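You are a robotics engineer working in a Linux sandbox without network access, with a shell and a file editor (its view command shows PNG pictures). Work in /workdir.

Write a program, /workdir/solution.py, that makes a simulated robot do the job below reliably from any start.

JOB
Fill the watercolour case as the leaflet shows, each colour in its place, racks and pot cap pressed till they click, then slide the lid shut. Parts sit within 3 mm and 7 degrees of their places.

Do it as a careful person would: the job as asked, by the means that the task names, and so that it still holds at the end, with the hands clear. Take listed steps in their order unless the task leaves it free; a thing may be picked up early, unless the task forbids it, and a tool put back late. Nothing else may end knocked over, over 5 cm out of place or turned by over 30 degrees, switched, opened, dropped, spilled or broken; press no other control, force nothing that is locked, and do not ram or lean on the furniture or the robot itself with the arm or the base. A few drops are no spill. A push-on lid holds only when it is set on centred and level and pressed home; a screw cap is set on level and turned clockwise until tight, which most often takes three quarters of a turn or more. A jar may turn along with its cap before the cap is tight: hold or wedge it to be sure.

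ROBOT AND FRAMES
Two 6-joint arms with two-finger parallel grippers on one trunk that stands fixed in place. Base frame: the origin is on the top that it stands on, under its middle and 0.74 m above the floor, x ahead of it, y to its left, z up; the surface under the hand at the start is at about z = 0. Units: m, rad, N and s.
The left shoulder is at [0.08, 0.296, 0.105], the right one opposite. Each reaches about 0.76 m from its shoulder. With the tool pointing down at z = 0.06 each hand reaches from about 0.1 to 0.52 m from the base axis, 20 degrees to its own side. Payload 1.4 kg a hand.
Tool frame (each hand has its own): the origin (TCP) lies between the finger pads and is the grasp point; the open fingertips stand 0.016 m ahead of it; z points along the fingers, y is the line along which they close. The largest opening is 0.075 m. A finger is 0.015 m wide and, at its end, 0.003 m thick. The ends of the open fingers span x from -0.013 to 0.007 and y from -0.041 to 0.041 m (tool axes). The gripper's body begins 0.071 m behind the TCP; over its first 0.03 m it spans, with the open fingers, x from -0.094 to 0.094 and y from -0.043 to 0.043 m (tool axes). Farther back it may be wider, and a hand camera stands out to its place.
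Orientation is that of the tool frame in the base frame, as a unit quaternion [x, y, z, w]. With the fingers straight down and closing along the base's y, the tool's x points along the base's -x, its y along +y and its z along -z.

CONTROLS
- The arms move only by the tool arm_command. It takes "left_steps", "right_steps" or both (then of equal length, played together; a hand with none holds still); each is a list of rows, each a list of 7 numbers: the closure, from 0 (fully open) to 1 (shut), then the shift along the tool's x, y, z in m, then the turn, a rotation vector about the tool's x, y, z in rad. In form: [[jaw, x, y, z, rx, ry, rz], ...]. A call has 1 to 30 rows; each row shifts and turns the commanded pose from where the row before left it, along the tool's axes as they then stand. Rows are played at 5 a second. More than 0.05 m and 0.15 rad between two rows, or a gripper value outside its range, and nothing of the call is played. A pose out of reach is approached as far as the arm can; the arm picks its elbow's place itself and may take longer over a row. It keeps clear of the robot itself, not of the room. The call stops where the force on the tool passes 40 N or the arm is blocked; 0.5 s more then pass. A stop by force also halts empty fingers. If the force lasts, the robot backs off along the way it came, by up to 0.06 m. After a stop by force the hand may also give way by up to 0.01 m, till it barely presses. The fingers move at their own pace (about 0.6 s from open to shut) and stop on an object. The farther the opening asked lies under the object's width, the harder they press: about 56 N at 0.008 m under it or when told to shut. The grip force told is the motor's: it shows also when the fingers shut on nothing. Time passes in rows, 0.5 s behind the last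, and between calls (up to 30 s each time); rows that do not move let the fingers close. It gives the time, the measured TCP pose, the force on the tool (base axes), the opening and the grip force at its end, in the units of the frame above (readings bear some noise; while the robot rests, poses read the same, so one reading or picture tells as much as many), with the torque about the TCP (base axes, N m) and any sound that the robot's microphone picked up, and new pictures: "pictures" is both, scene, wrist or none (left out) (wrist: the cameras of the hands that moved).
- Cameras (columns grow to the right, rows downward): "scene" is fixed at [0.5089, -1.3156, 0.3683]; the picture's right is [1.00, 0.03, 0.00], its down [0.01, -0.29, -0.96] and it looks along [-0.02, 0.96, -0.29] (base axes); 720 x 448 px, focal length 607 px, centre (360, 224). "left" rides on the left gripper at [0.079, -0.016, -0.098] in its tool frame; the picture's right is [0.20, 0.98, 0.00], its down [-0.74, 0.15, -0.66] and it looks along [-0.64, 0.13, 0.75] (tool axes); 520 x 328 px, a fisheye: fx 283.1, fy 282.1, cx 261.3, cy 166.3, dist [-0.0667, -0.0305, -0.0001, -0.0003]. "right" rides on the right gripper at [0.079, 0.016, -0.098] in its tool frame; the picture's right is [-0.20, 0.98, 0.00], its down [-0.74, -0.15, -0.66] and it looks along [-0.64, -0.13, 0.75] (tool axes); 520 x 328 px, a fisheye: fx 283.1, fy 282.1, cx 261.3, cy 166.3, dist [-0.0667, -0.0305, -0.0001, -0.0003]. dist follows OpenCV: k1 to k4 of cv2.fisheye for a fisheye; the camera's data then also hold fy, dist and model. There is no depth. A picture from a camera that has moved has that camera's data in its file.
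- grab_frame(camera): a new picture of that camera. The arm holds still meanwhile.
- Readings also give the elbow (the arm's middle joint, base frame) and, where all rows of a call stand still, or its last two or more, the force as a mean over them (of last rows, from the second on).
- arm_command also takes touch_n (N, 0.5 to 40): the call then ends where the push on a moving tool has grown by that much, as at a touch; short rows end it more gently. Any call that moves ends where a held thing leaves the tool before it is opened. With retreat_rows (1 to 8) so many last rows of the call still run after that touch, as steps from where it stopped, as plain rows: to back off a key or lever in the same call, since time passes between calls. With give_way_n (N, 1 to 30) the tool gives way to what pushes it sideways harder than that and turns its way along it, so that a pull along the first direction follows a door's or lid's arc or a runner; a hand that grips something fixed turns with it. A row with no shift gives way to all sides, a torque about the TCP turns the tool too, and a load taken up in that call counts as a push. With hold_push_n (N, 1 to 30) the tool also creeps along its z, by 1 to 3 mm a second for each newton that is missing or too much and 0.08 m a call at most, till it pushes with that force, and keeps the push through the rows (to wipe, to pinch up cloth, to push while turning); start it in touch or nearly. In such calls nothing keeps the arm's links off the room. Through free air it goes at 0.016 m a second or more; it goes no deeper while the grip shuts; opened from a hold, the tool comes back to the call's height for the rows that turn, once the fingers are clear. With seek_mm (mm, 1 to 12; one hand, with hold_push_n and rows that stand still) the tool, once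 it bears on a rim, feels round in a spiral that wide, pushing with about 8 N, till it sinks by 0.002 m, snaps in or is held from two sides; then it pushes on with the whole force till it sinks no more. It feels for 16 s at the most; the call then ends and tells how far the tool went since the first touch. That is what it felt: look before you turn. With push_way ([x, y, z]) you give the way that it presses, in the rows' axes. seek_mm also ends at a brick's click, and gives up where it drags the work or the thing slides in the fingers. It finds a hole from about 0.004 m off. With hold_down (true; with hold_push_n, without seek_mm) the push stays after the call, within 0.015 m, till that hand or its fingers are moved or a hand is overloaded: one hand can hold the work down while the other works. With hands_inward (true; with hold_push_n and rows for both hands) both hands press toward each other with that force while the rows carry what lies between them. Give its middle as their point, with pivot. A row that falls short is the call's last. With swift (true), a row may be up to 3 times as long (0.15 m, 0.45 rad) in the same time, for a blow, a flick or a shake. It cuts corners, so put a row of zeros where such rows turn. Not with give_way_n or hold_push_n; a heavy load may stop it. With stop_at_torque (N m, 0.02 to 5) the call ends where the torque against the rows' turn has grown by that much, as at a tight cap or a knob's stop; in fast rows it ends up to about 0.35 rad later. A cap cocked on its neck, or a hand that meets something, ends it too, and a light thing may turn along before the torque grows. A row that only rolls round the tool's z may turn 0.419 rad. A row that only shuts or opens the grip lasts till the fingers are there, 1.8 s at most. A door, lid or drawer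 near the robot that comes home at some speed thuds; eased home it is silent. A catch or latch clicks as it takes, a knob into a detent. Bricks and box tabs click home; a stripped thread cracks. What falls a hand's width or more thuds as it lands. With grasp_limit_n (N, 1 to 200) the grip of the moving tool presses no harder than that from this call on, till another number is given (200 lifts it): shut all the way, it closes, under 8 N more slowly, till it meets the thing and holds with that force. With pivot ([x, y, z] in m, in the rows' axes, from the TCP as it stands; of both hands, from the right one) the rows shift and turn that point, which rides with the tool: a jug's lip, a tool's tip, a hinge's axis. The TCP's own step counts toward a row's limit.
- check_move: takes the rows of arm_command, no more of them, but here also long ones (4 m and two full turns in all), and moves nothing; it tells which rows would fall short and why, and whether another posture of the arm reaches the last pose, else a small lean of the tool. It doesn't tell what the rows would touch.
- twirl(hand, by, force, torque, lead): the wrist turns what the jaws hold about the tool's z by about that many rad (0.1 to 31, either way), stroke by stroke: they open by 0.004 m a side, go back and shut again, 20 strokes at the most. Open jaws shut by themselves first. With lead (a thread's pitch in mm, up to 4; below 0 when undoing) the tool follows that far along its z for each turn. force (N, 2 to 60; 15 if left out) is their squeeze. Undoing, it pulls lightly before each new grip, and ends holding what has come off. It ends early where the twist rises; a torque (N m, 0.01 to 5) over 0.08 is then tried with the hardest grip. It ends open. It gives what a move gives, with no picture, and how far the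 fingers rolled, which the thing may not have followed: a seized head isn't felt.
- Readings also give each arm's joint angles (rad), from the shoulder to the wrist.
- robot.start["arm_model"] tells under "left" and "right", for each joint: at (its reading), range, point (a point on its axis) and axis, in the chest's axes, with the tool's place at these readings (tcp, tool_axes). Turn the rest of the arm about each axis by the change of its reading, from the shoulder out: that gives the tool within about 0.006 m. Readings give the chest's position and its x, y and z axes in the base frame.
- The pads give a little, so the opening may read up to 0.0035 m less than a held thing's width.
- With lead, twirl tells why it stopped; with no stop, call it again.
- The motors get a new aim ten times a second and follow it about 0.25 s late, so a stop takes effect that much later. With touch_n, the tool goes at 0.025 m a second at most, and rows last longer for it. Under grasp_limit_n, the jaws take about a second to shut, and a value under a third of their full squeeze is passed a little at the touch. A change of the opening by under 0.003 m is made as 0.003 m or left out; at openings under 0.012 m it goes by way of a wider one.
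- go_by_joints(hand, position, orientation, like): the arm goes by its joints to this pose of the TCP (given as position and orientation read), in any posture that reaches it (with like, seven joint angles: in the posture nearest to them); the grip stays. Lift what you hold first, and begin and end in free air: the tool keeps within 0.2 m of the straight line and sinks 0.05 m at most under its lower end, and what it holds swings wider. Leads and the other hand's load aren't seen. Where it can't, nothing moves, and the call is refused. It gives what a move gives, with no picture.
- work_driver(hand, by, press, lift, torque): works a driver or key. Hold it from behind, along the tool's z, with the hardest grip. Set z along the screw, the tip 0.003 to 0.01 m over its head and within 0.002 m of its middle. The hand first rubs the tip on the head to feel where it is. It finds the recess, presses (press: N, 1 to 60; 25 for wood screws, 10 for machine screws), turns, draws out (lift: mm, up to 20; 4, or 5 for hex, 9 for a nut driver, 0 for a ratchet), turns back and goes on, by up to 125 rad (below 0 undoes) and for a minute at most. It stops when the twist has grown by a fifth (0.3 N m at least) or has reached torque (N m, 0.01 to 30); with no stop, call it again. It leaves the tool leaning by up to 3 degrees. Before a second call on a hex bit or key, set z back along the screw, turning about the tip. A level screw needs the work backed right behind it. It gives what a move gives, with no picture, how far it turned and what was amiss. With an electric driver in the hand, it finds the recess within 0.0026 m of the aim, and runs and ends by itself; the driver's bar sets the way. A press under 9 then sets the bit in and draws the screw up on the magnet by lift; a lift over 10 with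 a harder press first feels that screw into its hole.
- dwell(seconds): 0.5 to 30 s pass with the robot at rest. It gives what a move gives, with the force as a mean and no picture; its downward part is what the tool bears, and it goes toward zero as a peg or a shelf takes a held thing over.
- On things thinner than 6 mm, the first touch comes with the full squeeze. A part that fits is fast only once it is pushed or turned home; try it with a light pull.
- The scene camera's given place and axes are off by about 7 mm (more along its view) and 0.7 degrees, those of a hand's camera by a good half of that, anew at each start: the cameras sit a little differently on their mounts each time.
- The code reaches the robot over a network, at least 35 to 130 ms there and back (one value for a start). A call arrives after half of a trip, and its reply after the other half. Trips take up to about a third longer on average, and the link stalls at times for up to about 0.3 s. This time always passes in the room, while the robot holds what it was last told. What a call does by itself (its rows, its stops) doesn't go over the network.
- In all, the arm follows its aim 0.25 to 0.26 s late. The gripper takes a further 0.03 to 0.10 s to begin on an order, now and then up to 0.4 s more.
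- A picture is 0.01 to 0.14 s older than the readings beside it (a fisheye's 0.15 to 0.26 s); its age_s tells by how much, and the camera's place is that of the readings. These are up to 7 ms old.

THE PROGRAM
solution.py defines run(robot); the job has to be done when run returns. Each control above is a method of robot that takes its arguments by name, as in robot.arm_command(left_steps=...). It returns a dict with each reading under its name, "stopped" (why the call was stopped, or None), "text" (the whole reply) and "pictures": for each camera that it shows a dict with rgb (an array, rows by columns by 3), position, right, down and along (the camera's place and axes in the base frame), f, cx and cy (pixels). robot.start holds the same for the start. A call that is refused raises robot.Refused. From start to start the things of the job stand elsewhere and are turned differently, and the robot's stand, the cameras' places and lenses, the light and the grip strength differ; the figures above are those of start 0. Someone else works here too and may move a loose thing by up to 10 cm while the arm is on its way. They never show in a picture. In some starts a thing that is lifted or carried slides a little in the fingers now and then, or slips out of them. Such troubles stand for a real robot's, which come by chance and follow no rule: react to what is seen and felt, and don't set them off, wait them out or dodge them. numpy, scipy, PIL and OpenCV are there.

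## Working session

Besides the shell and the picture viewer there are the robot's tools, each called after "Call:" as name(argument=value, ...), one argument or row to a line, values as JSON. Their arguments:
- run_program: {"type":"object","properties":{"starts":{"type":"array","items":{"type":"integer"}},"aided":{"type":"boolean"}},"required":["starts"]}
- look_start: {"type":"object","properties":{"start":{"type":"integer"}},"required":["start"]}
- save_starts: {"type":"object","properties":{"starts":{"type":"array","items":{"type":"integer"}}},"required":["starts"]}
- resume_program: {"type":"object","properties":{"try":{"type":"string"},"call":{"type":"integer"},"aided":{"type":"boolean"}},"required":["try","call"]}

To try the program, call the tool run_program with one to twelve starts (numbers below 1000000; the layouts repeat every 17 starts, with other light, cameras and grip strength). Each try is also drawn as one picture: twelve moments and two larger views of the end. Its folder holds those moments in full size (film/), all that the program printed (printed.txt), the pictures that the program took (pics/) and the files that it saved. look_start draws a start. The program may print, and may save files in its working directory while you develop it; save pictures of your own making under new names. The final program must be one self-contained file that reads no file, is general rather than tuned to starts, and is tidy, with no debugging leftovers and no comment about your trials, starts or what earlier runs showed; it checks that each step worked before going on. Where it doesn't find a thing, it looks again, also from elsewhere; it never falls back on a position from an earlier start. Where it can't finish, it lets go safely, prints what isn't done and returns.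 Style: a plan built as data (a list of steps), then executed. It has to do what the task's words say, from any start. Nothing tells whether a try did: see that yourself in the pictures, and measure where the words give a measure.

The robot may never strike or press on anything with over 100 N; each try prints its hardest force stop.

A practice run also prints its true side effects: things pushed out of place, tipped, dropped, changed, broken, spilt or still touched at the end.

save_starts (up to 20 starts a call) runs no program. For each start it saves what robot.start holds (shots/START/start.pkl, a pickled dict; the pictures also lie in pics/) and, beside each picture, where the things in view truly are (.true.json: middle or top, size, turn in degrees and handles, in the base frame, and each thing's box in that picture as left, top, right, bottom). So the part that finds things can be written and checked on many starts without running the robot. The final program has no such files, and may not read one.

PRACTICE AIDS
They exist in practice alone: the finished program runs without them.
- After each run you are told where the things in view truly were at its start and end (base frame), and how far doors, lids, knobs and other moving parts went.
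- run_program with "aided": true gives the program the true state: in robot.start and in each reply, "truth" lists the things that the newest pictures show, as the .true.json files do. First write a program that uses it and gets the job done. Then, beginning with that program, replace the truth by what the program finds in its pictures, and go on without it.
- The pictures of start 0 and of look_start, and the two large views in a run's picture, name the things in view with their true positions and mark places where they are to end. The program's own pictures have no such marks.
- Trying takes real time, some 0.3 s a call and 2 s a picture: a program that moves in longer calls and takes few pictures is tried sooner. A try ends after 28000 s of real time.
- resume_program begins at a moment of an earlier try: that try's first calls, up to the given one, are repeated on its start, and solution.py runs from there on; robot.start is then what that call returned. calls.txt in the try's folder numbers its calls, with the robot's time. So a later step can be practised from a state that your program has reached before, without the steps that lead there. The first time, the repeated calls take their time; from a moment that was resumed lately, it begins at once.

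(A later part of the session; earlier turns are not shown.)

```bash
cd /workdir && cat > e1.py <<'E'
from ed import *
sub('a_geometry','from dataclasses import dataclass\n','from dataclasses import dataclass, field, replace\n')
sub('a_geometry','from scipy.sparse import csr_matrix\n','from scipy.optimize import linear_sum_assignment\nfrom scipy.sparse import csr_matrix\n')
# ---- arm
sub('d_arm','''        self.motor, self.way, self.clicks = None, np.zeros(6), 0
''','''        self.motor, self.way = None, np.zeros(6)
        self.sounds = []                # what was heard while it moved, each with the tool's place
''')
sub('d_arm','''        self.opening, self.stopped = self.gap, None
''','''        self.opening = self.gap
''')
sub('d_arm','''        self.clicks += "snap" in (reply.get("heard") or "")
''','''        self.sounds += [(word, position) for word in (reply.get("heard") or "").replace(",", " ").split()]
''')
sub('d_arm','''        self.force = np.array(reply[self.name + "_contact_force"])
''','''
''')
sub('d_arm','''        self.gap = reply[self.name + "_finger_gap"]

''','''        self.gap = reply[self.name + "_finger_gap"]
''')
sub('d_arm','''    def droop(self, q):''','''    def give(self, way):
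        """How far the pads give way to a newton along a way."""
        return self.strain(self.q, PAD, way) ** 2 @ STIFFNESS

    def droop(self, q):''')
cut('d_arm','    def sync(self):','    def follow(','''    def reach(self, tools):
        """The angles for poses of the tool, which are leant outward about the pads where they are too far away."""
        pads = apply(tools, PAD)
        axes = np.cross(unit((pads - self.root) * (1, 1, 0)), UP)
        q = inverse(self.root, pose(pads) @ rot(np.multiply.outer(np.arange(0, 0.25, 0.005), axes)) @ pose(-pads) @ tools)
        able = (q - self.bend(q))[..., 2] > JOINT_LOW[2] + 0.06
        if not able.any(0).all():
            raise Trouble(f"the {self.name} arm can't reach")
        return np.take_along_axis(q, able.argmax(0)[None, ..., None], 0)[0]

    def sync(self):
        """Tell the controller the motors' aim anew, since steps add up with small errors; failing that, where they stand."""
        for aim in np.clip([self.aim] * self.synced + [self.motor], JOINT_LOW + 0.01, JOINT_HIGH - 0.01):
            T = forward(self.root, aim)
            with suppress(self.robot.Refused):
                self.read(self.robot.go_by_joints(
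                    hand=self.name, position=T[:3, 3].tolist(), orientation=Rotation.from_matrix(T[:3, :3]).as_quat().tolist(),
                    like=list(self.reply[self.name + "_joint angles"])))
                self.aim, self.synced = aim, True
                return
        self.aim, self.synced = self.motor.copy(), False

    def play(self, aims, pace=0.04, still=0, **options):
        """Lead the motors' aim through a list of angles, by at most pace metres a row."""
        path = [self.aim]
        for aim in np.clip(np.reshape(aims, (-1, 6)), JOINT_LOW, JOINT_HIGH):
            poses = forward(self.root, np.linspace(path[-1], aim, 9))
            steps = between(poses[:-1], poses[1:])
            count = 8 * max(norm(steps[:, :3]).max() / pace, norm(steps[:, 3:]).max() / min(0.135, 5 * pace))
            path += list(np.linspace(path[-1], aim, int(count) + 2)[1:])
        path += path[-1:] * still
        for first in range(1, len(path), 30):
            aims = np.array([self.aim] + path[first:first + 30])
            poses = forward(self.root, aims)
            steps = inv(poses[:-1]) @ poses[1:]
            rows = np.c_[np.full(len(steps), np.clip(1 - self.opening / FULL_GAP, 0, 1)), steps[:, :3, 3], rotvec(steps)]
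            reply = self.robot.arm_command(**{self.name + "_steps": rows.tolist()}, **options)
            self.read(reply)
            self.aim, short = aims[-1], "out of reach" in reply["text"]
            if (reply["stopped"] or "leant on" in reply["text"] or np.abs(self.aim - self.motor).max() > 0.35
                    or short and norm(between(poses[-1], forward(self.root, self.motor))[:3]) > 0.03):
                self.aim, self.synced = self.motor.copy(), False
                raise Trouble(f"the {self.name} arm was held up: {reply['stopped'] or 'it fell short'}")
            if short:
                self.sync()

''')
sub('d_arm','''        path = inverse(self.root, np.array(poses[1:]))
        if np.isnan(path).any():
            raise Trouble(f"the {self.name} arm can't reach")
        self.follow(path, pace, **options)
''','''        self.follow(self.reach(np.array(poses[1:])), pace, **options)
''')
# ---- colours
cut('f_parts','def unlike(','def upright(','''def unlike(tone, colour):
    """The squared distance of a tone from a colour, in units of what shade, which deepens it, and glare do to it."""
    seen, wanted = np.log(tone), np.log(colour)
    light = seen.mean(-1) - wanted.mean()
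    hue = wanted - wanted.mean()
    off = seen - wanted - light[..., None]
    deeper = off @ unit(hue)
    return (((light + 0.05) / np.where(light < -0.05, 0.2, 0.14)) ** 2 + (norm(off) ** 2 - deeper ** 2) / 0.03 ** 2
            + ((deeper + 0.6 * norm(hue) * light) / (0.025 + 0.2 * norm(hue))) ** 2)


def match_paints(parts):
    """All different paints for the loose pans whose paint was seen, and how unlike these are in all."""
    pans = [part for part in parts if part.paints and part.seat is None]
    names = [name for name in PAINTS if not any(part.colour == name for part in parts if part.seat is not None)]
    costs = np.reshape([np.minimum(unlike(pan.paints, PAINTS[name]), 60).mean() for pan in pans for name in names], (len(pans), len(names)))
    rows, columns = linear_sum_assignment(costs)
    return {pans[row]: names[column] for row, column in zip(rows, columns)}, costs[rows, columns].sum()


''')
sub('f_parts','''TABLE_TONE, WHITE = 12, {None: (15.5, 15.3, 15.5)}''','TABLE_TONE = 12')
sub('f_parts','''TOP_TONES = {"rack"''','''TOP_TONES = {"pan": (15.5, 15.3, 15.5), "rack"''')
sub('f_parts','''    tone: np.ndarray = None
    colour: str = None          # of a pan's paint, once that has been seen
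''','''    tone: np.ndarray = None     # of its upper face, when it was found
    paints: list = field(default_factory=list)      # the tones that a pan's paint was seen in
    colour: str = None          # of that paint
''')
cut('i_find','def merit(','def candidates(','''def merit(room, part):
    """A part's score, less for a wrong colour, as of a pan whose paint another one has."""
    if part.kind is LID_KIND:
        return part.score
    if part.tone is None:
        return part.score - 0.15
    strange = unlike(part.tone, TOP_TONES[part.kind.name])
    if part.kind is PAN_KIND and part.T[2, 2] > 0.7:
        part.paints = [part.tone]
        strange = match_paints(room.parts + [part])[1] - match_paints(room.parts)[1]
    return part.score - 0.02 * max(0, strange - 4)


''')
sub('i_find','''        return not any(part.overlaps(other) or part.colour and part.colour == other.colour
                       for other in room.parts if other.kind is not LID_KIND)''','''        return not any(part.overlaps(other) for other in room.parts if other.kind is not LID_KIND)''')
sub('i_find','return merit(part) -','return merit(room, part) -')
sub('i_find','''            if not missing():
                break
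''','''            if not missing():
                break
    room.name_paints()
''')
# ---- room
sub('g_room','''UPRIGHT, FOLDED = np.array([0, -0.15, 1.7, 1.3, 0, 0]), np.array([0, -0.75, 2.15, 1.2, 0, 0])
''','''UPRIGHT, FOLDED, TUCKED = np.array([[0, -0.15, 1.7, 1.3, 0, 0], [0, -0.75, 2.15, 1.2, 0, 0], [0, -0.72, 1.2, 1.4, 0, 0]])
''')
cut('g_room','def lifted(','class Room','''def moved(arm, q, way):
    """Angles near q that shift the tool by about a way."""
    J = jacobian(arm.root, q, forward(arm.root, q)[:3, 3]) * np.array([1, 1, 1, 0.15, 0.15, 0.15])[:, None]
    q = q + J.T @ np.linalg.solve(J @ J.T + 0.0005 * np.eye(6), np.r_[way, 0, 0, 0])
    return np.clip(q, JOINT_LOW + arm.bend(q) + 0.02, JOINT_HIGH + arm.bend(q) - 0.02)


''')
sub('g_room','''        balls = placed(inv(bench), np.vstack([arm.balls() for arm in arms]))
        self.wall = max(WALL, (balls[:, 0] + balls[:, 3]).max() + HEADROOM)     # the arms don't begin in it
''','''        self.wall = WALL - 0.02     # till the bench has been measured
''')
sub('g_room','''    def behind_walls(''','''    def name_paints(self):
        for pan, name in match_paints(self.parts)[0].items():
            pan.colour = name

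    def behind_walls(''')
cut('g_room','        tries = [[]]','        for vias in tries:','''        tries = [[]]
        for way in [height * UP for height in (0.02, 0.045, 0.08, 0.13)] + [self.way_out(arm, start, 0.05)]:
            a, b = moved(arm, start, way), moved(arm, goal, way)
            tries += [[a], [b], [a, b]]
        ends = [(start, goal), [moved(arm, q, self.way_out(arm, q, 0.06)) for q in (start, goal)]]
        for like in (posture(0.3, 0.17, 8), posture(0.17, 0.16, 5), FOLDED, TUCKED):
            for first, last in ends:
                a, b = folded(first, like), folded(last, like)
                tries += [[first, *vias, last] for vias in ([a], [b], [a, b])]
        for count in [1] * 30 + [2] * 120 + [3] * 60:
            yaws = np.sort(random.uniform(min(start[0], goal[0]) - 0.6, max(start[0], goal[0]) + 0.6, count))
            first, last = ends[random.integers(2)]
            tries.append([first, *(np.r_[yaw, random.choice([FOLDED, TUCKED, posture(random.uniform(0.16, 0.4), 0.17, 8)])[1:5],
                                         random.choice([start[5], goal[5], random.uniform(-2, 2)])]
                                   for yaw in yaws[::1 if goal[0] > start[0] else -1]), last])
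''')
sub('g_room','''    def route(self''','''    def way_out(self, arm, q, length):
        """The shift of the tool, upward or aslant, that gets an arm clearest from some angles."""
        ways = length * unit(UP + np.vstack([0 * UP, *apply(rot_z(np.arange(8) * np.pi / 4), np.outer((0.5, 1.2), (1, 0, 0)))]))
        paths = np.array([np.linspace(q, moved(arm, q, way), 7) for way in ways])
        gaps = np.minimum(self.clearance(arm, paths, arm.gap, arm.load), np.linspace(0.004, 0.03, 7))
        return ways[(gaps.mean(1) + 0.008 * ways[:, 2] / length).argmax()]

    def route(self''')
sub('g_room','np.vstack([UPRIGHT + yaws[:5], FOLDED + yaws])','np.vstack([UPRIGHT + yaws[:5], TUCKED + yaws])')
sub('k_handler','arm.follow([lifted(arm, arm.q, 0.06)])','arm.follow([moved(arm, arm.q, 0.06 * UP)])')
E
python e1.py && grep -n "lifted\|\.force\b\|\.stopped\|clicks" src/*.py | cut -c1-140; cat t80.py; grep -n "^def apply" -A8 src/a_geometry.py
```

```text
src/k_handler.py:126:        arm.follow([lifted(arm, arm.q, height) for height in np.linspace(0, np.clip(0.09 - middle[2], 0, 0.06), 5)], 0.
src/k_handler.py:215:        note("feel: seen %.1f felt" % (error / MM), heights(arm.tool) / MM, arm.force)
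src/k_handler.py:285:        note("slid", between(tools[-1], arm.tool), arm.force)
src/k_handler.py:306:        note("touch", between(touch, arm.tool), arm.force)
src/k_handler.py:309:        note("drawn", way / MM, between(pose(drag.way) @ touch, arm.tool), arm.force)
src/l_worker.py:94:        equal, arm.clicks = inv(room.case.T @ step.T) @ move.end, 0
src/l_worker.py:137:        note("OFF", off, arm.force, truth(step.kind.name, np.array(step.seat) + step.kind.middle / MM))
src/l_worker.py:230:            note("lay", off.ravel() / MM, truth("brush", step.seat), arm.force)
src/l_worker.py:240:        """Press on a part at T with the shut fingers till it clicks."""
src/l_worker.py:249:            if not arm.clicks:
src/l_worker.py:251:                note("press", force, between(touch, arm.tool), arm.force, arm.reply.get("heard"))
src/l_worker.py:254:        if not arm.clicks:
src/l_worker.py:277:            note("lead", np.array(stations[-1][:3]), corner, truth("lid"), arm.force)
from t15 import *
import lib
out=[]
for s in map(int,sys.argv[1:]):
    room,views,truth,C=get(s);t=time.time()
    find_parts(room,views,bench_points(room));txt=''
    for p in room.parts:
        near=min(truth,key=lambda t:norm(t[1]-p.middle)+.03*(t[0]!=p.kind.name));d=norm(near[1]-p.middle)
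        if d>.015 and p.kind.name not in('rack','cap','lid') or d<.012 and abs(near[2]-tilt_of(p.T)/DEG)>6 and p.kind is not BRUSH_KIND or merit(p)<.58: txt+=' [%s %s m%.2f d%d t%d/%d]'%(p.kind.name,p.colour,merit(p),d*1000,tilt_of(p.T)/DEG,near[2])
    print(s,len(room.parts),'%.0fs'%(time.time()-t),txt,flush=True)
79:def apply(T, points):
80-    moved = np.asarray(points) @ np.swapaxes(T[..., :3, :3], -1, -2)
81-    return moved + (T[..., :3, 3] if np.ndim(points) == 1 else T[..., None, :3, 3])
82-
83-
84-def rotvec(T):
85-    return Rotation.from_matrix(T[..., :3, :3]).as_rotvec()
86-
87-
```

```bash
cd /workdir && wc -l src/* && cat src/k_handler.py
```

```text
   247 src/a_geometry.py
   432 src/b_vision.py
   144 src/c_scene.py
   220 src/d_arm.py
    83 src/e_calibration.py
   156 src/f_parts.py
   206 src/g_room.py
   112 src/h_survey.py
   118 src/i_find.py
   181 src/j_grasps.py
   147 src/j_slides.py
   346 src/k_handler.py
   349 src/l_worker.py
    48 src/m_plan.py
  2789 total


# ---------------------------------------------------------------- handling things on the bench

GRIP_FORCES = {"pan": 56, "rack": 56, "well": 20, "pot": 20, "cap": 20, "brush": 25, "lid": 56, "case": 56}
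HELD_DOUBT = np.diag([0.001, 0.0007, 0.0005, 0.01, 0.015, 0.01]) ** 2
SLIP_DOUBT = np.diag([0.0025, 0.001, 0.004, 0.02, 0.15, 0.02]) ** 2
NO_FORCE = np.zeros(3)


def close_fit(view, kind, wire, T, doubt, reaches, **options):
    """A fit in one close picture."""
    noise = depth_noise(view, kind, T)
    found = fit(view, wire, T, doubt + noise, reaches, paint_at(view, kind, T), **options)
    found.T = nudge(T, doubt @ np.linalg.solve(doubt + noise, between(T, found.T)))
    return found


class Handler:
    """Finds, takes, puts down and drags things, with one arm at a time while the other is parked."""

    def __init__(self, robot):
        self.robot, self.arms = robot, [Arm(robot, "left"), Arm(robot, "right")]
        self.room, self.busy = None, self.arms[0]
        self.hands = []     # the arms that are near enough to the bench to be of use
        self.homes = []     # where the boards stood

    def use(self, arm):
        if self.busy is not arm:
            self.room.travel(self.busy, self.room.parked(self.busy))
            self.busy = arm

    def go(self, arm, tool):
        """Travel to a pose of the tool and take a picture there."""
        self.use(arm)
        self.room.travel(arm, inverse(arm.root, tool), still=2)
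        return self.room.look(arm)

    def draw_back(self, arm):
        arm.glide(hover(arm.tool, 0.015), hover(arm.tool), still=2)
        return self.room.look(arm)

    def look_round(self, arm, point, views):
        """A picture of a point from another side than the views have it from; None if the arm has no such pose."""
        room = self.room
        tools = pose(point) @ rot_z(heading(point - arm.root)) @ SLANTS @ shift(z=-0.085)
        rays = unit(apply(tools, arm.mount[:3, 3]) - point)
        apart = np.min([np.full(len(rays), 0.5)] + [norm(rays - unit(view.eye - point)) for view in views], 0)
        q = inverse(arm.root, tools)
        able = (arm.slack(q) > 0.05) & (rays[:, 2] > 0.6)
        able[able] = room.clearance(arm, q[able], arm.gap) > 0.012
        worths = apart + 0.8 * rays[:, 2] - 0.06 * np.abs(q - arm.q).max(1)
        return self.go(arm, tools[able][worths[able].argmax()]) if able.any() else None

    def survey(self):
        """Find the bench with the scene camera, then all that is on it with the hands' cameras."""
        view = View(self.robot.grab_frame(camera="scene")["pictures"]["scene"])
        view.balance(grey_gain(view.rgb, ~view.blocked))
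        view.blocked |= view.cover_balls(np.vstack([arm.balls() for arm in self.arms] + [MAST_BALLS]))
        for arm in self.arms:
            arm.sync()
        bench = find_bench(view)
        if bench is None:
            for arm in self.arms:
                arm.follow([moved(arm, arm.q, 0.06 * UP)])
            raise Trouble("the leaflet and the boards were not found")
        room = self.room = Room(self.arms, bench)
        points = bench_points(room)

        def away(arm):
            return norm(arm.root[:2] - apply(bench, (-0.25, 0, 0))[:2])

        main, second = sorted(self.arms, key=away)
        self.busy, hands = second, [main, second][:1 + (away(second) < 0.6)]
        self.use(main)
        views = scan(room, main, points, 5, (0, FULL_GAP, 0.03))
        if second in hands:
            self.use(second)
            own, others = (norm(points[:, :2] - arm.root[:2]) for arm in (second, main))
            views += scan(room, second, points[own < np.clip(others + 0.15, 0.35, away(second) + 0.05)], 14, (0, FULL_GAP, 0.03))
        calibrate(room, views)
        find_parts(room, views, points)
        self.hands, self.homes = hands, [board.T for board in room.boards]

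    def search(self, middle=None):
        """Look anew at all that lies round a point, or on the whole bench."""
        room, views = self.room, []

        def within(points, radius):
            return norm(points[..., :2] - (points if middle is None else middle)[..., :2]) < radius

        points = bench_points(room)
        points = points[within(points, 0.24)]
        reaches = np.array([norm(points[:, :2] - arm.root[:2]) - 0.12 * (arm is self.busy) for arm in self.hands])
        for arm in sorted(self.hands, key=lambda arm: arm is not self.busy):
            own = points[reaches.argmin(0) == self.hands.index(arm)]
            if len(own) > 8:
                self.use(arm)
                views += scan(room, arm, own, 4)
        if within(room.case.middle, 0.17):
            room.put_case(relocate(room, room.case, views))
        for board in room.boards:
            if board.drags and within(board.middle, 0.17):
                board.T = relocate(room, board, views)
        held = [arm.held for arm in self.arms]
        room.parts = [part for part in room.parts if part.seat is not None or part in held or room.in_case(part) or not within(part.middle, 0.17)]
        known = len(room.parts)
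        find_parts(room, views, points)
        note("search", len(views), "views; found", [(p.colour or p.kind.name, round(p.score, 2)) for p in room.parts[known:]], len(room.parts))

    def recover(self):
        """After a trouble: get the hand clear, look anew at what lies round it and put down what it holds."""
        room, arm = self.room, self.busy
        if not self.hands:
            return
        if not arm.synced:
            arm.sync()
        part, middle = arm.held, arm.tool[:3, 3]
        room.mishaps.append(arm.tool)
        if part is not None and part.seat is None and arm.gap < max(arm.grasp.width - 0.005, 0.0003):
            room.parts.remove(part)
            arm.held = None
        if arm.held is None or part.seat is not None:
            arm.held = None
            arm.grip(min(max(arm.opening, arm.gap + 0.008), FULL_GAP))
        arm.follow([lifted(arm, arm.q, height) for height in np.linspace(0, np.clip(0.09 - middle[2], 0, 0.06), 5)], 0.012)
        self.search(middle)
        for arm in self.hands:
            if arm.held is not None:
                move = first_move(room, [arm], arm.held, None)
                if move is None:
                    raise Trouble(f"there is no place to put the {arm.held.kind.name}")
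                self.put(arm.held, move)

    def spot(self, part, view, reach=0.01, height=0.0015):
        """Fit a thing that should lie at rest in a picture; height is the doubt in that."""
        kind, room = part.kind, self.room
        if part is room.case:
            return self.spot_case(view)
        view = view.without([apply(other.T, other.kind.corners) for other in room.parts
                             if other is not part and other.seat is not None and other.kind is PAN_KIND])
        size = kind.half.max()
        T = sweep(view, kind.wire, part.T, reach, 0 if kind.round and part.T[2, 2] > 0.9 else reach / 3 / size / DEG, size)
        guesses = [T]
        for grow in (0.003, -0.003) * (reach > 0.005 and part.seat is None):
            rest = room.settled(kind, levelled(T), grow)
            if all(norm(between(guess, rest)[3:]) > 0.08 for guess in guesses):
                guesses.append(rest)
        fits = [close_fit(view, kind, kind.wire, guess, np.diag([0.003, 0.003, height, lean, lean, 0.05]) ** 2, (6, 4, 2.5))
                for guess in guesses for lean in [0.004 + 0.1 * norm(between(guess, levelled(guess))[3:])]]
        found = max(fits, key=lambda found: found.score + 0.03 * (found is fits[0]))
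        note("spot", kind.name, part.colour, ["%.2f" % f.score for f in fits], between(part.T, found.T), "tilt %.0f" % (tilt_of(found.T) / DEG))
        if found.score < (0.4 if reach > 0.005 else 0.22):
            room.phantoms.append((kind, part.middle))
            raise Trouble(f"the {kind.name} is not where it was")
        part.T = found.T
        if kind is PAN_KIND and reach > 0.005 and part.T[2, 2] > 0.7 and (tone := top_tone(view, kind, part.T)) is not None:
            colour = min(PAINTS, key=lambda name: unlike(tone, PAINTS[name]) - 6 * (name == part.colour))
            note("  colour", colour, "%.1f" % unlike(tone, PAINTS[colour]), tone)
            known, part.colour = part.colour, colour
            if known not in (None, colour):
                raise Trouble(f"the pan is {colour}, not {known}")
        return part.T

    def spot_held(self, arm, view):
        """Fit the held part in a picture; it counts as having slipped only if that fits clearly better."""
        kind, T, turn = arm.held.kind, view.tool @ arm.hold, both_parts(view.tool)
        wire = kind.wire if T[2, 3] > MM * CASE_HEIGHT else kind.upper_wire
        fits = [close_fit(view, kind, wire, T, turn @ doubt @ turn.T, reaches, hidden=self.room.behind_walls,
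                          blocked=view.off_lens if kind is PAN_KIND else None)
                for doubt, reaches in ((HELD_DOUBT, (5, 3, 2)), (SLIP_DOUBT, (6, 4, 3, 2)), (SLIP_DOUBT, (20, 12, 8, 5, 3, 2)))]
        found = max(fits, key=lambda found: found.score + 0.06 * (found is fits[0]))
        note("held", ["%.2f" % f.score for f in fits], found.count, between(arm.hold, inv(view.tool) @ found.T), "gap %.1f" % (arm.gap / MM))
        if arm.gap < max(arm.grasp.width - 0.005, 0.0003):
            raise Trouble(f"the {kind.name} slipped out of the fingers")
        if found.score > 0.3:
            arm.hold = inv(view.tool) @ found.T
        arm.held.T = view.tool @ arm.hold

    def spot_case(self, view, reach=0.01):
        """The case's pose as a picture has it, if that is within reach of the last one."""
        room = self.room
        racks = [part for part in room.parts if part.kind is RACK_KIND and part.seat is not None]
        view = view.without([apply(part.T, part.kind.corners) for part in room.parts
                             if part not in racks and (part.kind is not LID_KIND or part.seat is not None)])

        def wire(eye, up):
            tops = np.vstack([RACK_TOP[:0]] + [RACK_TOP + np.r_[rack.seat[:3, 3], 0, 0, 0, 0] for rack in racks])
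            return np.vstack([case_wire(eye), tops[~behind(tops[:, :3], eye, CASE_WALLS)]])

        fits = [fit(view, wire, T, (0.003, 0.003, 0.003, 0.01, 0.01, 0.02), (6, 4, 2.5))
                for T in (room.case.T, sweep(view, wire, room.case.T, reach, 300 * reach, 0.1))]
        found = fits[fits[1].score > fits[0].score + 0.03]
        note("case %.2f n %d" % (found.score, found.count), between(room.case.T, found.T))
        if found.score < 0.45:
            raise Trouble("the case is not where it was")
        room.put_case(found.T)
        return found.T

    def feel(self, arm, part, grasp):
        """Touch the ground on both sides of a small part, which tells its height better than pictures; False if it can't."""
        room, tips = self.room, np.vstack([TIP + (0, side * (grasp.opening / 2 + 0.001), 0) for side in (1, -1)])
        if part.kind in (LID_KIND, CASE_KIND):
            return False

        def heights(tool):
            return np.array([(apply(tool, tips)[:, 2] - room.support(apply(tool, tips), grow)).min() for grow in (0.003, -0.003)])

        wanted, rest = part.T @ grasp.T, room.settled(part.kind, levelled(part.T))
        error = part.middle[2] - apply(rest, part.kind.middle)[2]
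        if abs(error) > 0.012 or heights(wanted)[1] - error > 0.016:
            return False
        arm.glide(hover(wanted, 0.012), wanted, shift(z=error - heights(wanted)[1] - 0.008) @ wanted, still=2)
        felt = min(heights(arm.tool), key=lambda height: abs(height - error))
        note("feel: seen %.1f felt" % (error / MM), heights(arm.tool) / MM, arm.force)
        if abs(felt - error) > 0.007:
            return False
        ray = unit(part.middle - apply(hover(wanted), arm.mount[:3, 3]))
        part.T = pose((felt - error) * ray / ray[2]) @ part.T
        return True

    def approach(self, part, move):
        """Bring the open hand over a thing and look at it; False if it turns out to lie otherwise than was thought."""
        equal = inv(part.T) @ move.start
        part.T, move.arm.opening = move.start, move.grasp.opening
        if part.seat is not None:
            part.seat = part.seat @ equal
        self.spot(part, self.go(move.arm, hover(part.T @ move.grasp.T)), height=0.004)
        return norm(between(move.start, part.T)[3:]) < 0.22

    def seize(self, part, move):
        """Shut the fingers on a thing that they have approached; gives its pose in the tool frame."""
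        arm, grasp, kind = move.arm, move.grasp, part.kind
        felt = self.feel(arm, part, grasp)
        if not felt:
            arm.glide(hover(part.T @ grasp.T, 0.015), part.T @ grasp.T, still=2)
        if kind is not CASE_KIND:
            self.spot(part, self.room.look(arm), 0.004, 0.0004 if felt else 0.0015)
        wanted, allowed = part.T @ grasp.T, np.array([0.002, 0.003, 0.001]) * (3 if kind in (LID_KIND, CASE_KIND) else 1)
        for attempt in range(7):
            miss = apply(inv(wanted) @ arm.tool, PAD) - PAD
            note("miss", between(np.eye(4), inv(wanted) @ arm.tool))
            if np.all(np.abs(miss) < allowed * (1 + attempt / 5)):
                break
            arm.glide(*[hover(wanted, 0.01)] * (attempt > 0), wanted, pace=0.008)
        else:
            raise Trouble(f"the hand did not get to the {kind.name}")
        arm.grip(0, grasp_limit_n=GRIP_FORCES[kind.name])
        miss = apply(inv(wanted) @ arm.tool, PAD) - PAD
        note("gap %.1f" % (arm.gap / MM), arm.reply[arm.name + "_grip_force"], miss / MM)
        if not max(grasp.width - 0.005, 0.0003) < arm.gap < grasp.width + 0.003:
            self.room.phantoms.append((kind, part.middle))
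            raise Trouble(f"the {kind.name} was not gripped")
        return pose(-miss * (1, 0, 1)) @ inv(grasp.shut)

    def take(self, part, move):
        arm = move.arm
        arm.hold, arm.held, arm.grasp = self.seize(part, move), part, move.grasp
        arm.glide(hover(arm.tool), pace=0.02)

    def let_go(self, arm, opening):
        arm.push(NO_FORCE, still=1)
        arm.held.T, arm.held = arm.tool @ arm.hold, None
        arm.grip(opening)

    def put(self, part, move):
        arm = move.arm
        self.spot_held(arm, self.go(arm, hover(move.end @ inv(arm.hold))))
        wanted = move.end @ inv(arm.hold)
        arm.glide(hover(wanted, 0.012), shift(z=0.002) @ wanted, still=0)
        arm.glide(shift(z=-0.003) @ wanted, pace=0.003, forces=(NO_FORCE, -1.5 * UP))
        note("put", between(wanted, arm.tool))
        self.let_go(arm, move.grasp.opening)
        part.T = level(part.T @ inv(move.end) @ level(move.end)) @ inv(level(move.end)) @ move.end
        self.spot(part, self.draw_back(arm))

    def slide(self, part, path, pull):
        """Take hold of the case or its lid and slide it as far along a path as an arm can, against a friction of pull N."""
        move, path = farthest_move(self.room, self.hands, part, path)
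        note("== slide", part.kind.name, move.arm.name, len(path))
        self.approach(part, move)
        arm, hold = move.arm, self.seize(part, move)
        tools = (path @ inv(path[0]) @ arm.tool @ hold if part.kind is LID_KIND else path) @ inv(hold)
        arm.glide(*tools[1:], forces=pull * unit(np.diff(apply(tools, PAD), axis=0) * (1, 1, 0)))
        note("slid", between(tools[-1], arm.tool), arm.force)
        arm.push(NO_FORCE, still=1)
        arm.grip(move.grasp.opening)
        return arm.tool @ hold

    def drag(self, drag):
        """Press the shut fingers on a thing and draw it along."""
        arm, part, room = drag.arm, drag.part, self.room
        tip, before = fingertip(drag.tool), part.T
        spot = apply(inv(before) @ drag.tool, tip)
        note("== drag", part.colour or part.kind.name, "gain %.1f" % drag.gain, spot / MM, drag.way / MM, "tilt %.0f" % (tilt_of(drag.tool @ DOWN) / DEG))
        arm.opening, part.drags = 0, part.drags + 1
        view = self.go(arm, hover(drag.tool))
        if part.kind is not BOARD_KIND:
            self.spot(part, view, height=0.004)
        touch = pose(apply(part.T, spot) - apply(before, spot)) @ drag.tool
        press = -(3 + 1.8 * part.kind.weight) * UP
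        pull = press + 0.5 * (part.kind.weight - press[2]) * unit(drag.way)
        arm.glide(hover(touch, 0.012), shift(z=0.002) @ touch, pace=0.008, still=0)
        arm.glide(shift(z=-0.002) @ touch, pace=0.002, forces=(NO_FORCE, press), point=tip)
        start = apply(arm.tool, tip)
        note("touch", between(touch, arm.tool), arm.force)
        arm.glide(pose(drag.way - 0.002 * UP) @ touch, pace=0.008, forces=(pull,), point=tip)
        way = (apply(arm.tool, tip) - start) * (1, 1, 0)
        note("drawn", way / MM, between(pose(drag.way) @ touch, arm.tool), arm.force)
        arm.push(NO_FORCE, still=1)
        part.T = dragged(part, start, way)
        view = self.draw_back(arm)
        if part.kind is BOARD_KIND:
            return self.search(part.middle)
        part.T = room.settled(part.kind, levelled(part.T))
        self.spot(part, view, 0.018, 0.004)

    def move_case(self, cost_of, suits=lambda place, spare: True):
        """Drag the case by a wall to the suitable place that costs least."""
        room = self.room
        for _ in range(6):
            path = case_path(room, cost_of, suits)
            if path is None:
                return
            room.put_case(self.slide(room.case, path, 7))
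            self.spot_case(self.draw_back(self.busy))
        raise Trouble("the case would not go where it is wanted")

    def bring_nearer(self, part):
        """Drag a part, or the board under the lid, to where it is easier to take; False if that can't be done."""
        room, board = self.room, self.room.boards[1]

        def cost_of(poses):
            return remoteness(room, self.hands, part.kind, poses)

        if part.drags > 4 or part.kind in (WELL_KIND, POT_KIND, BRUSH_KIND) or room.in_case(part):
            return False
        drag = best_drag(room, self.hands, part, cost_of)
        if part.kind is LID_KIND and board.drags < 3 and (drag is None or drag.gain < 1):
            toward = unit(min(((arm.root - part.middle) * (1, 1, 0) for arm in self.hands), key=norm))
            swept = [(pose(0.1 * toward) @ board.T, *board.kind.boxes[0])]
            self.move_case(lambda places: 8 * ramp(room.plan_gap(places, CASE_RIM, swept), 0.01, -0.02))
            drag = best_drag(room, self.hands, board, lambda poses: cost_of(poses @ inv(board.T) @ part.T))
        if drag is not None:
            self.drag(drag)
        return drag is not None
```

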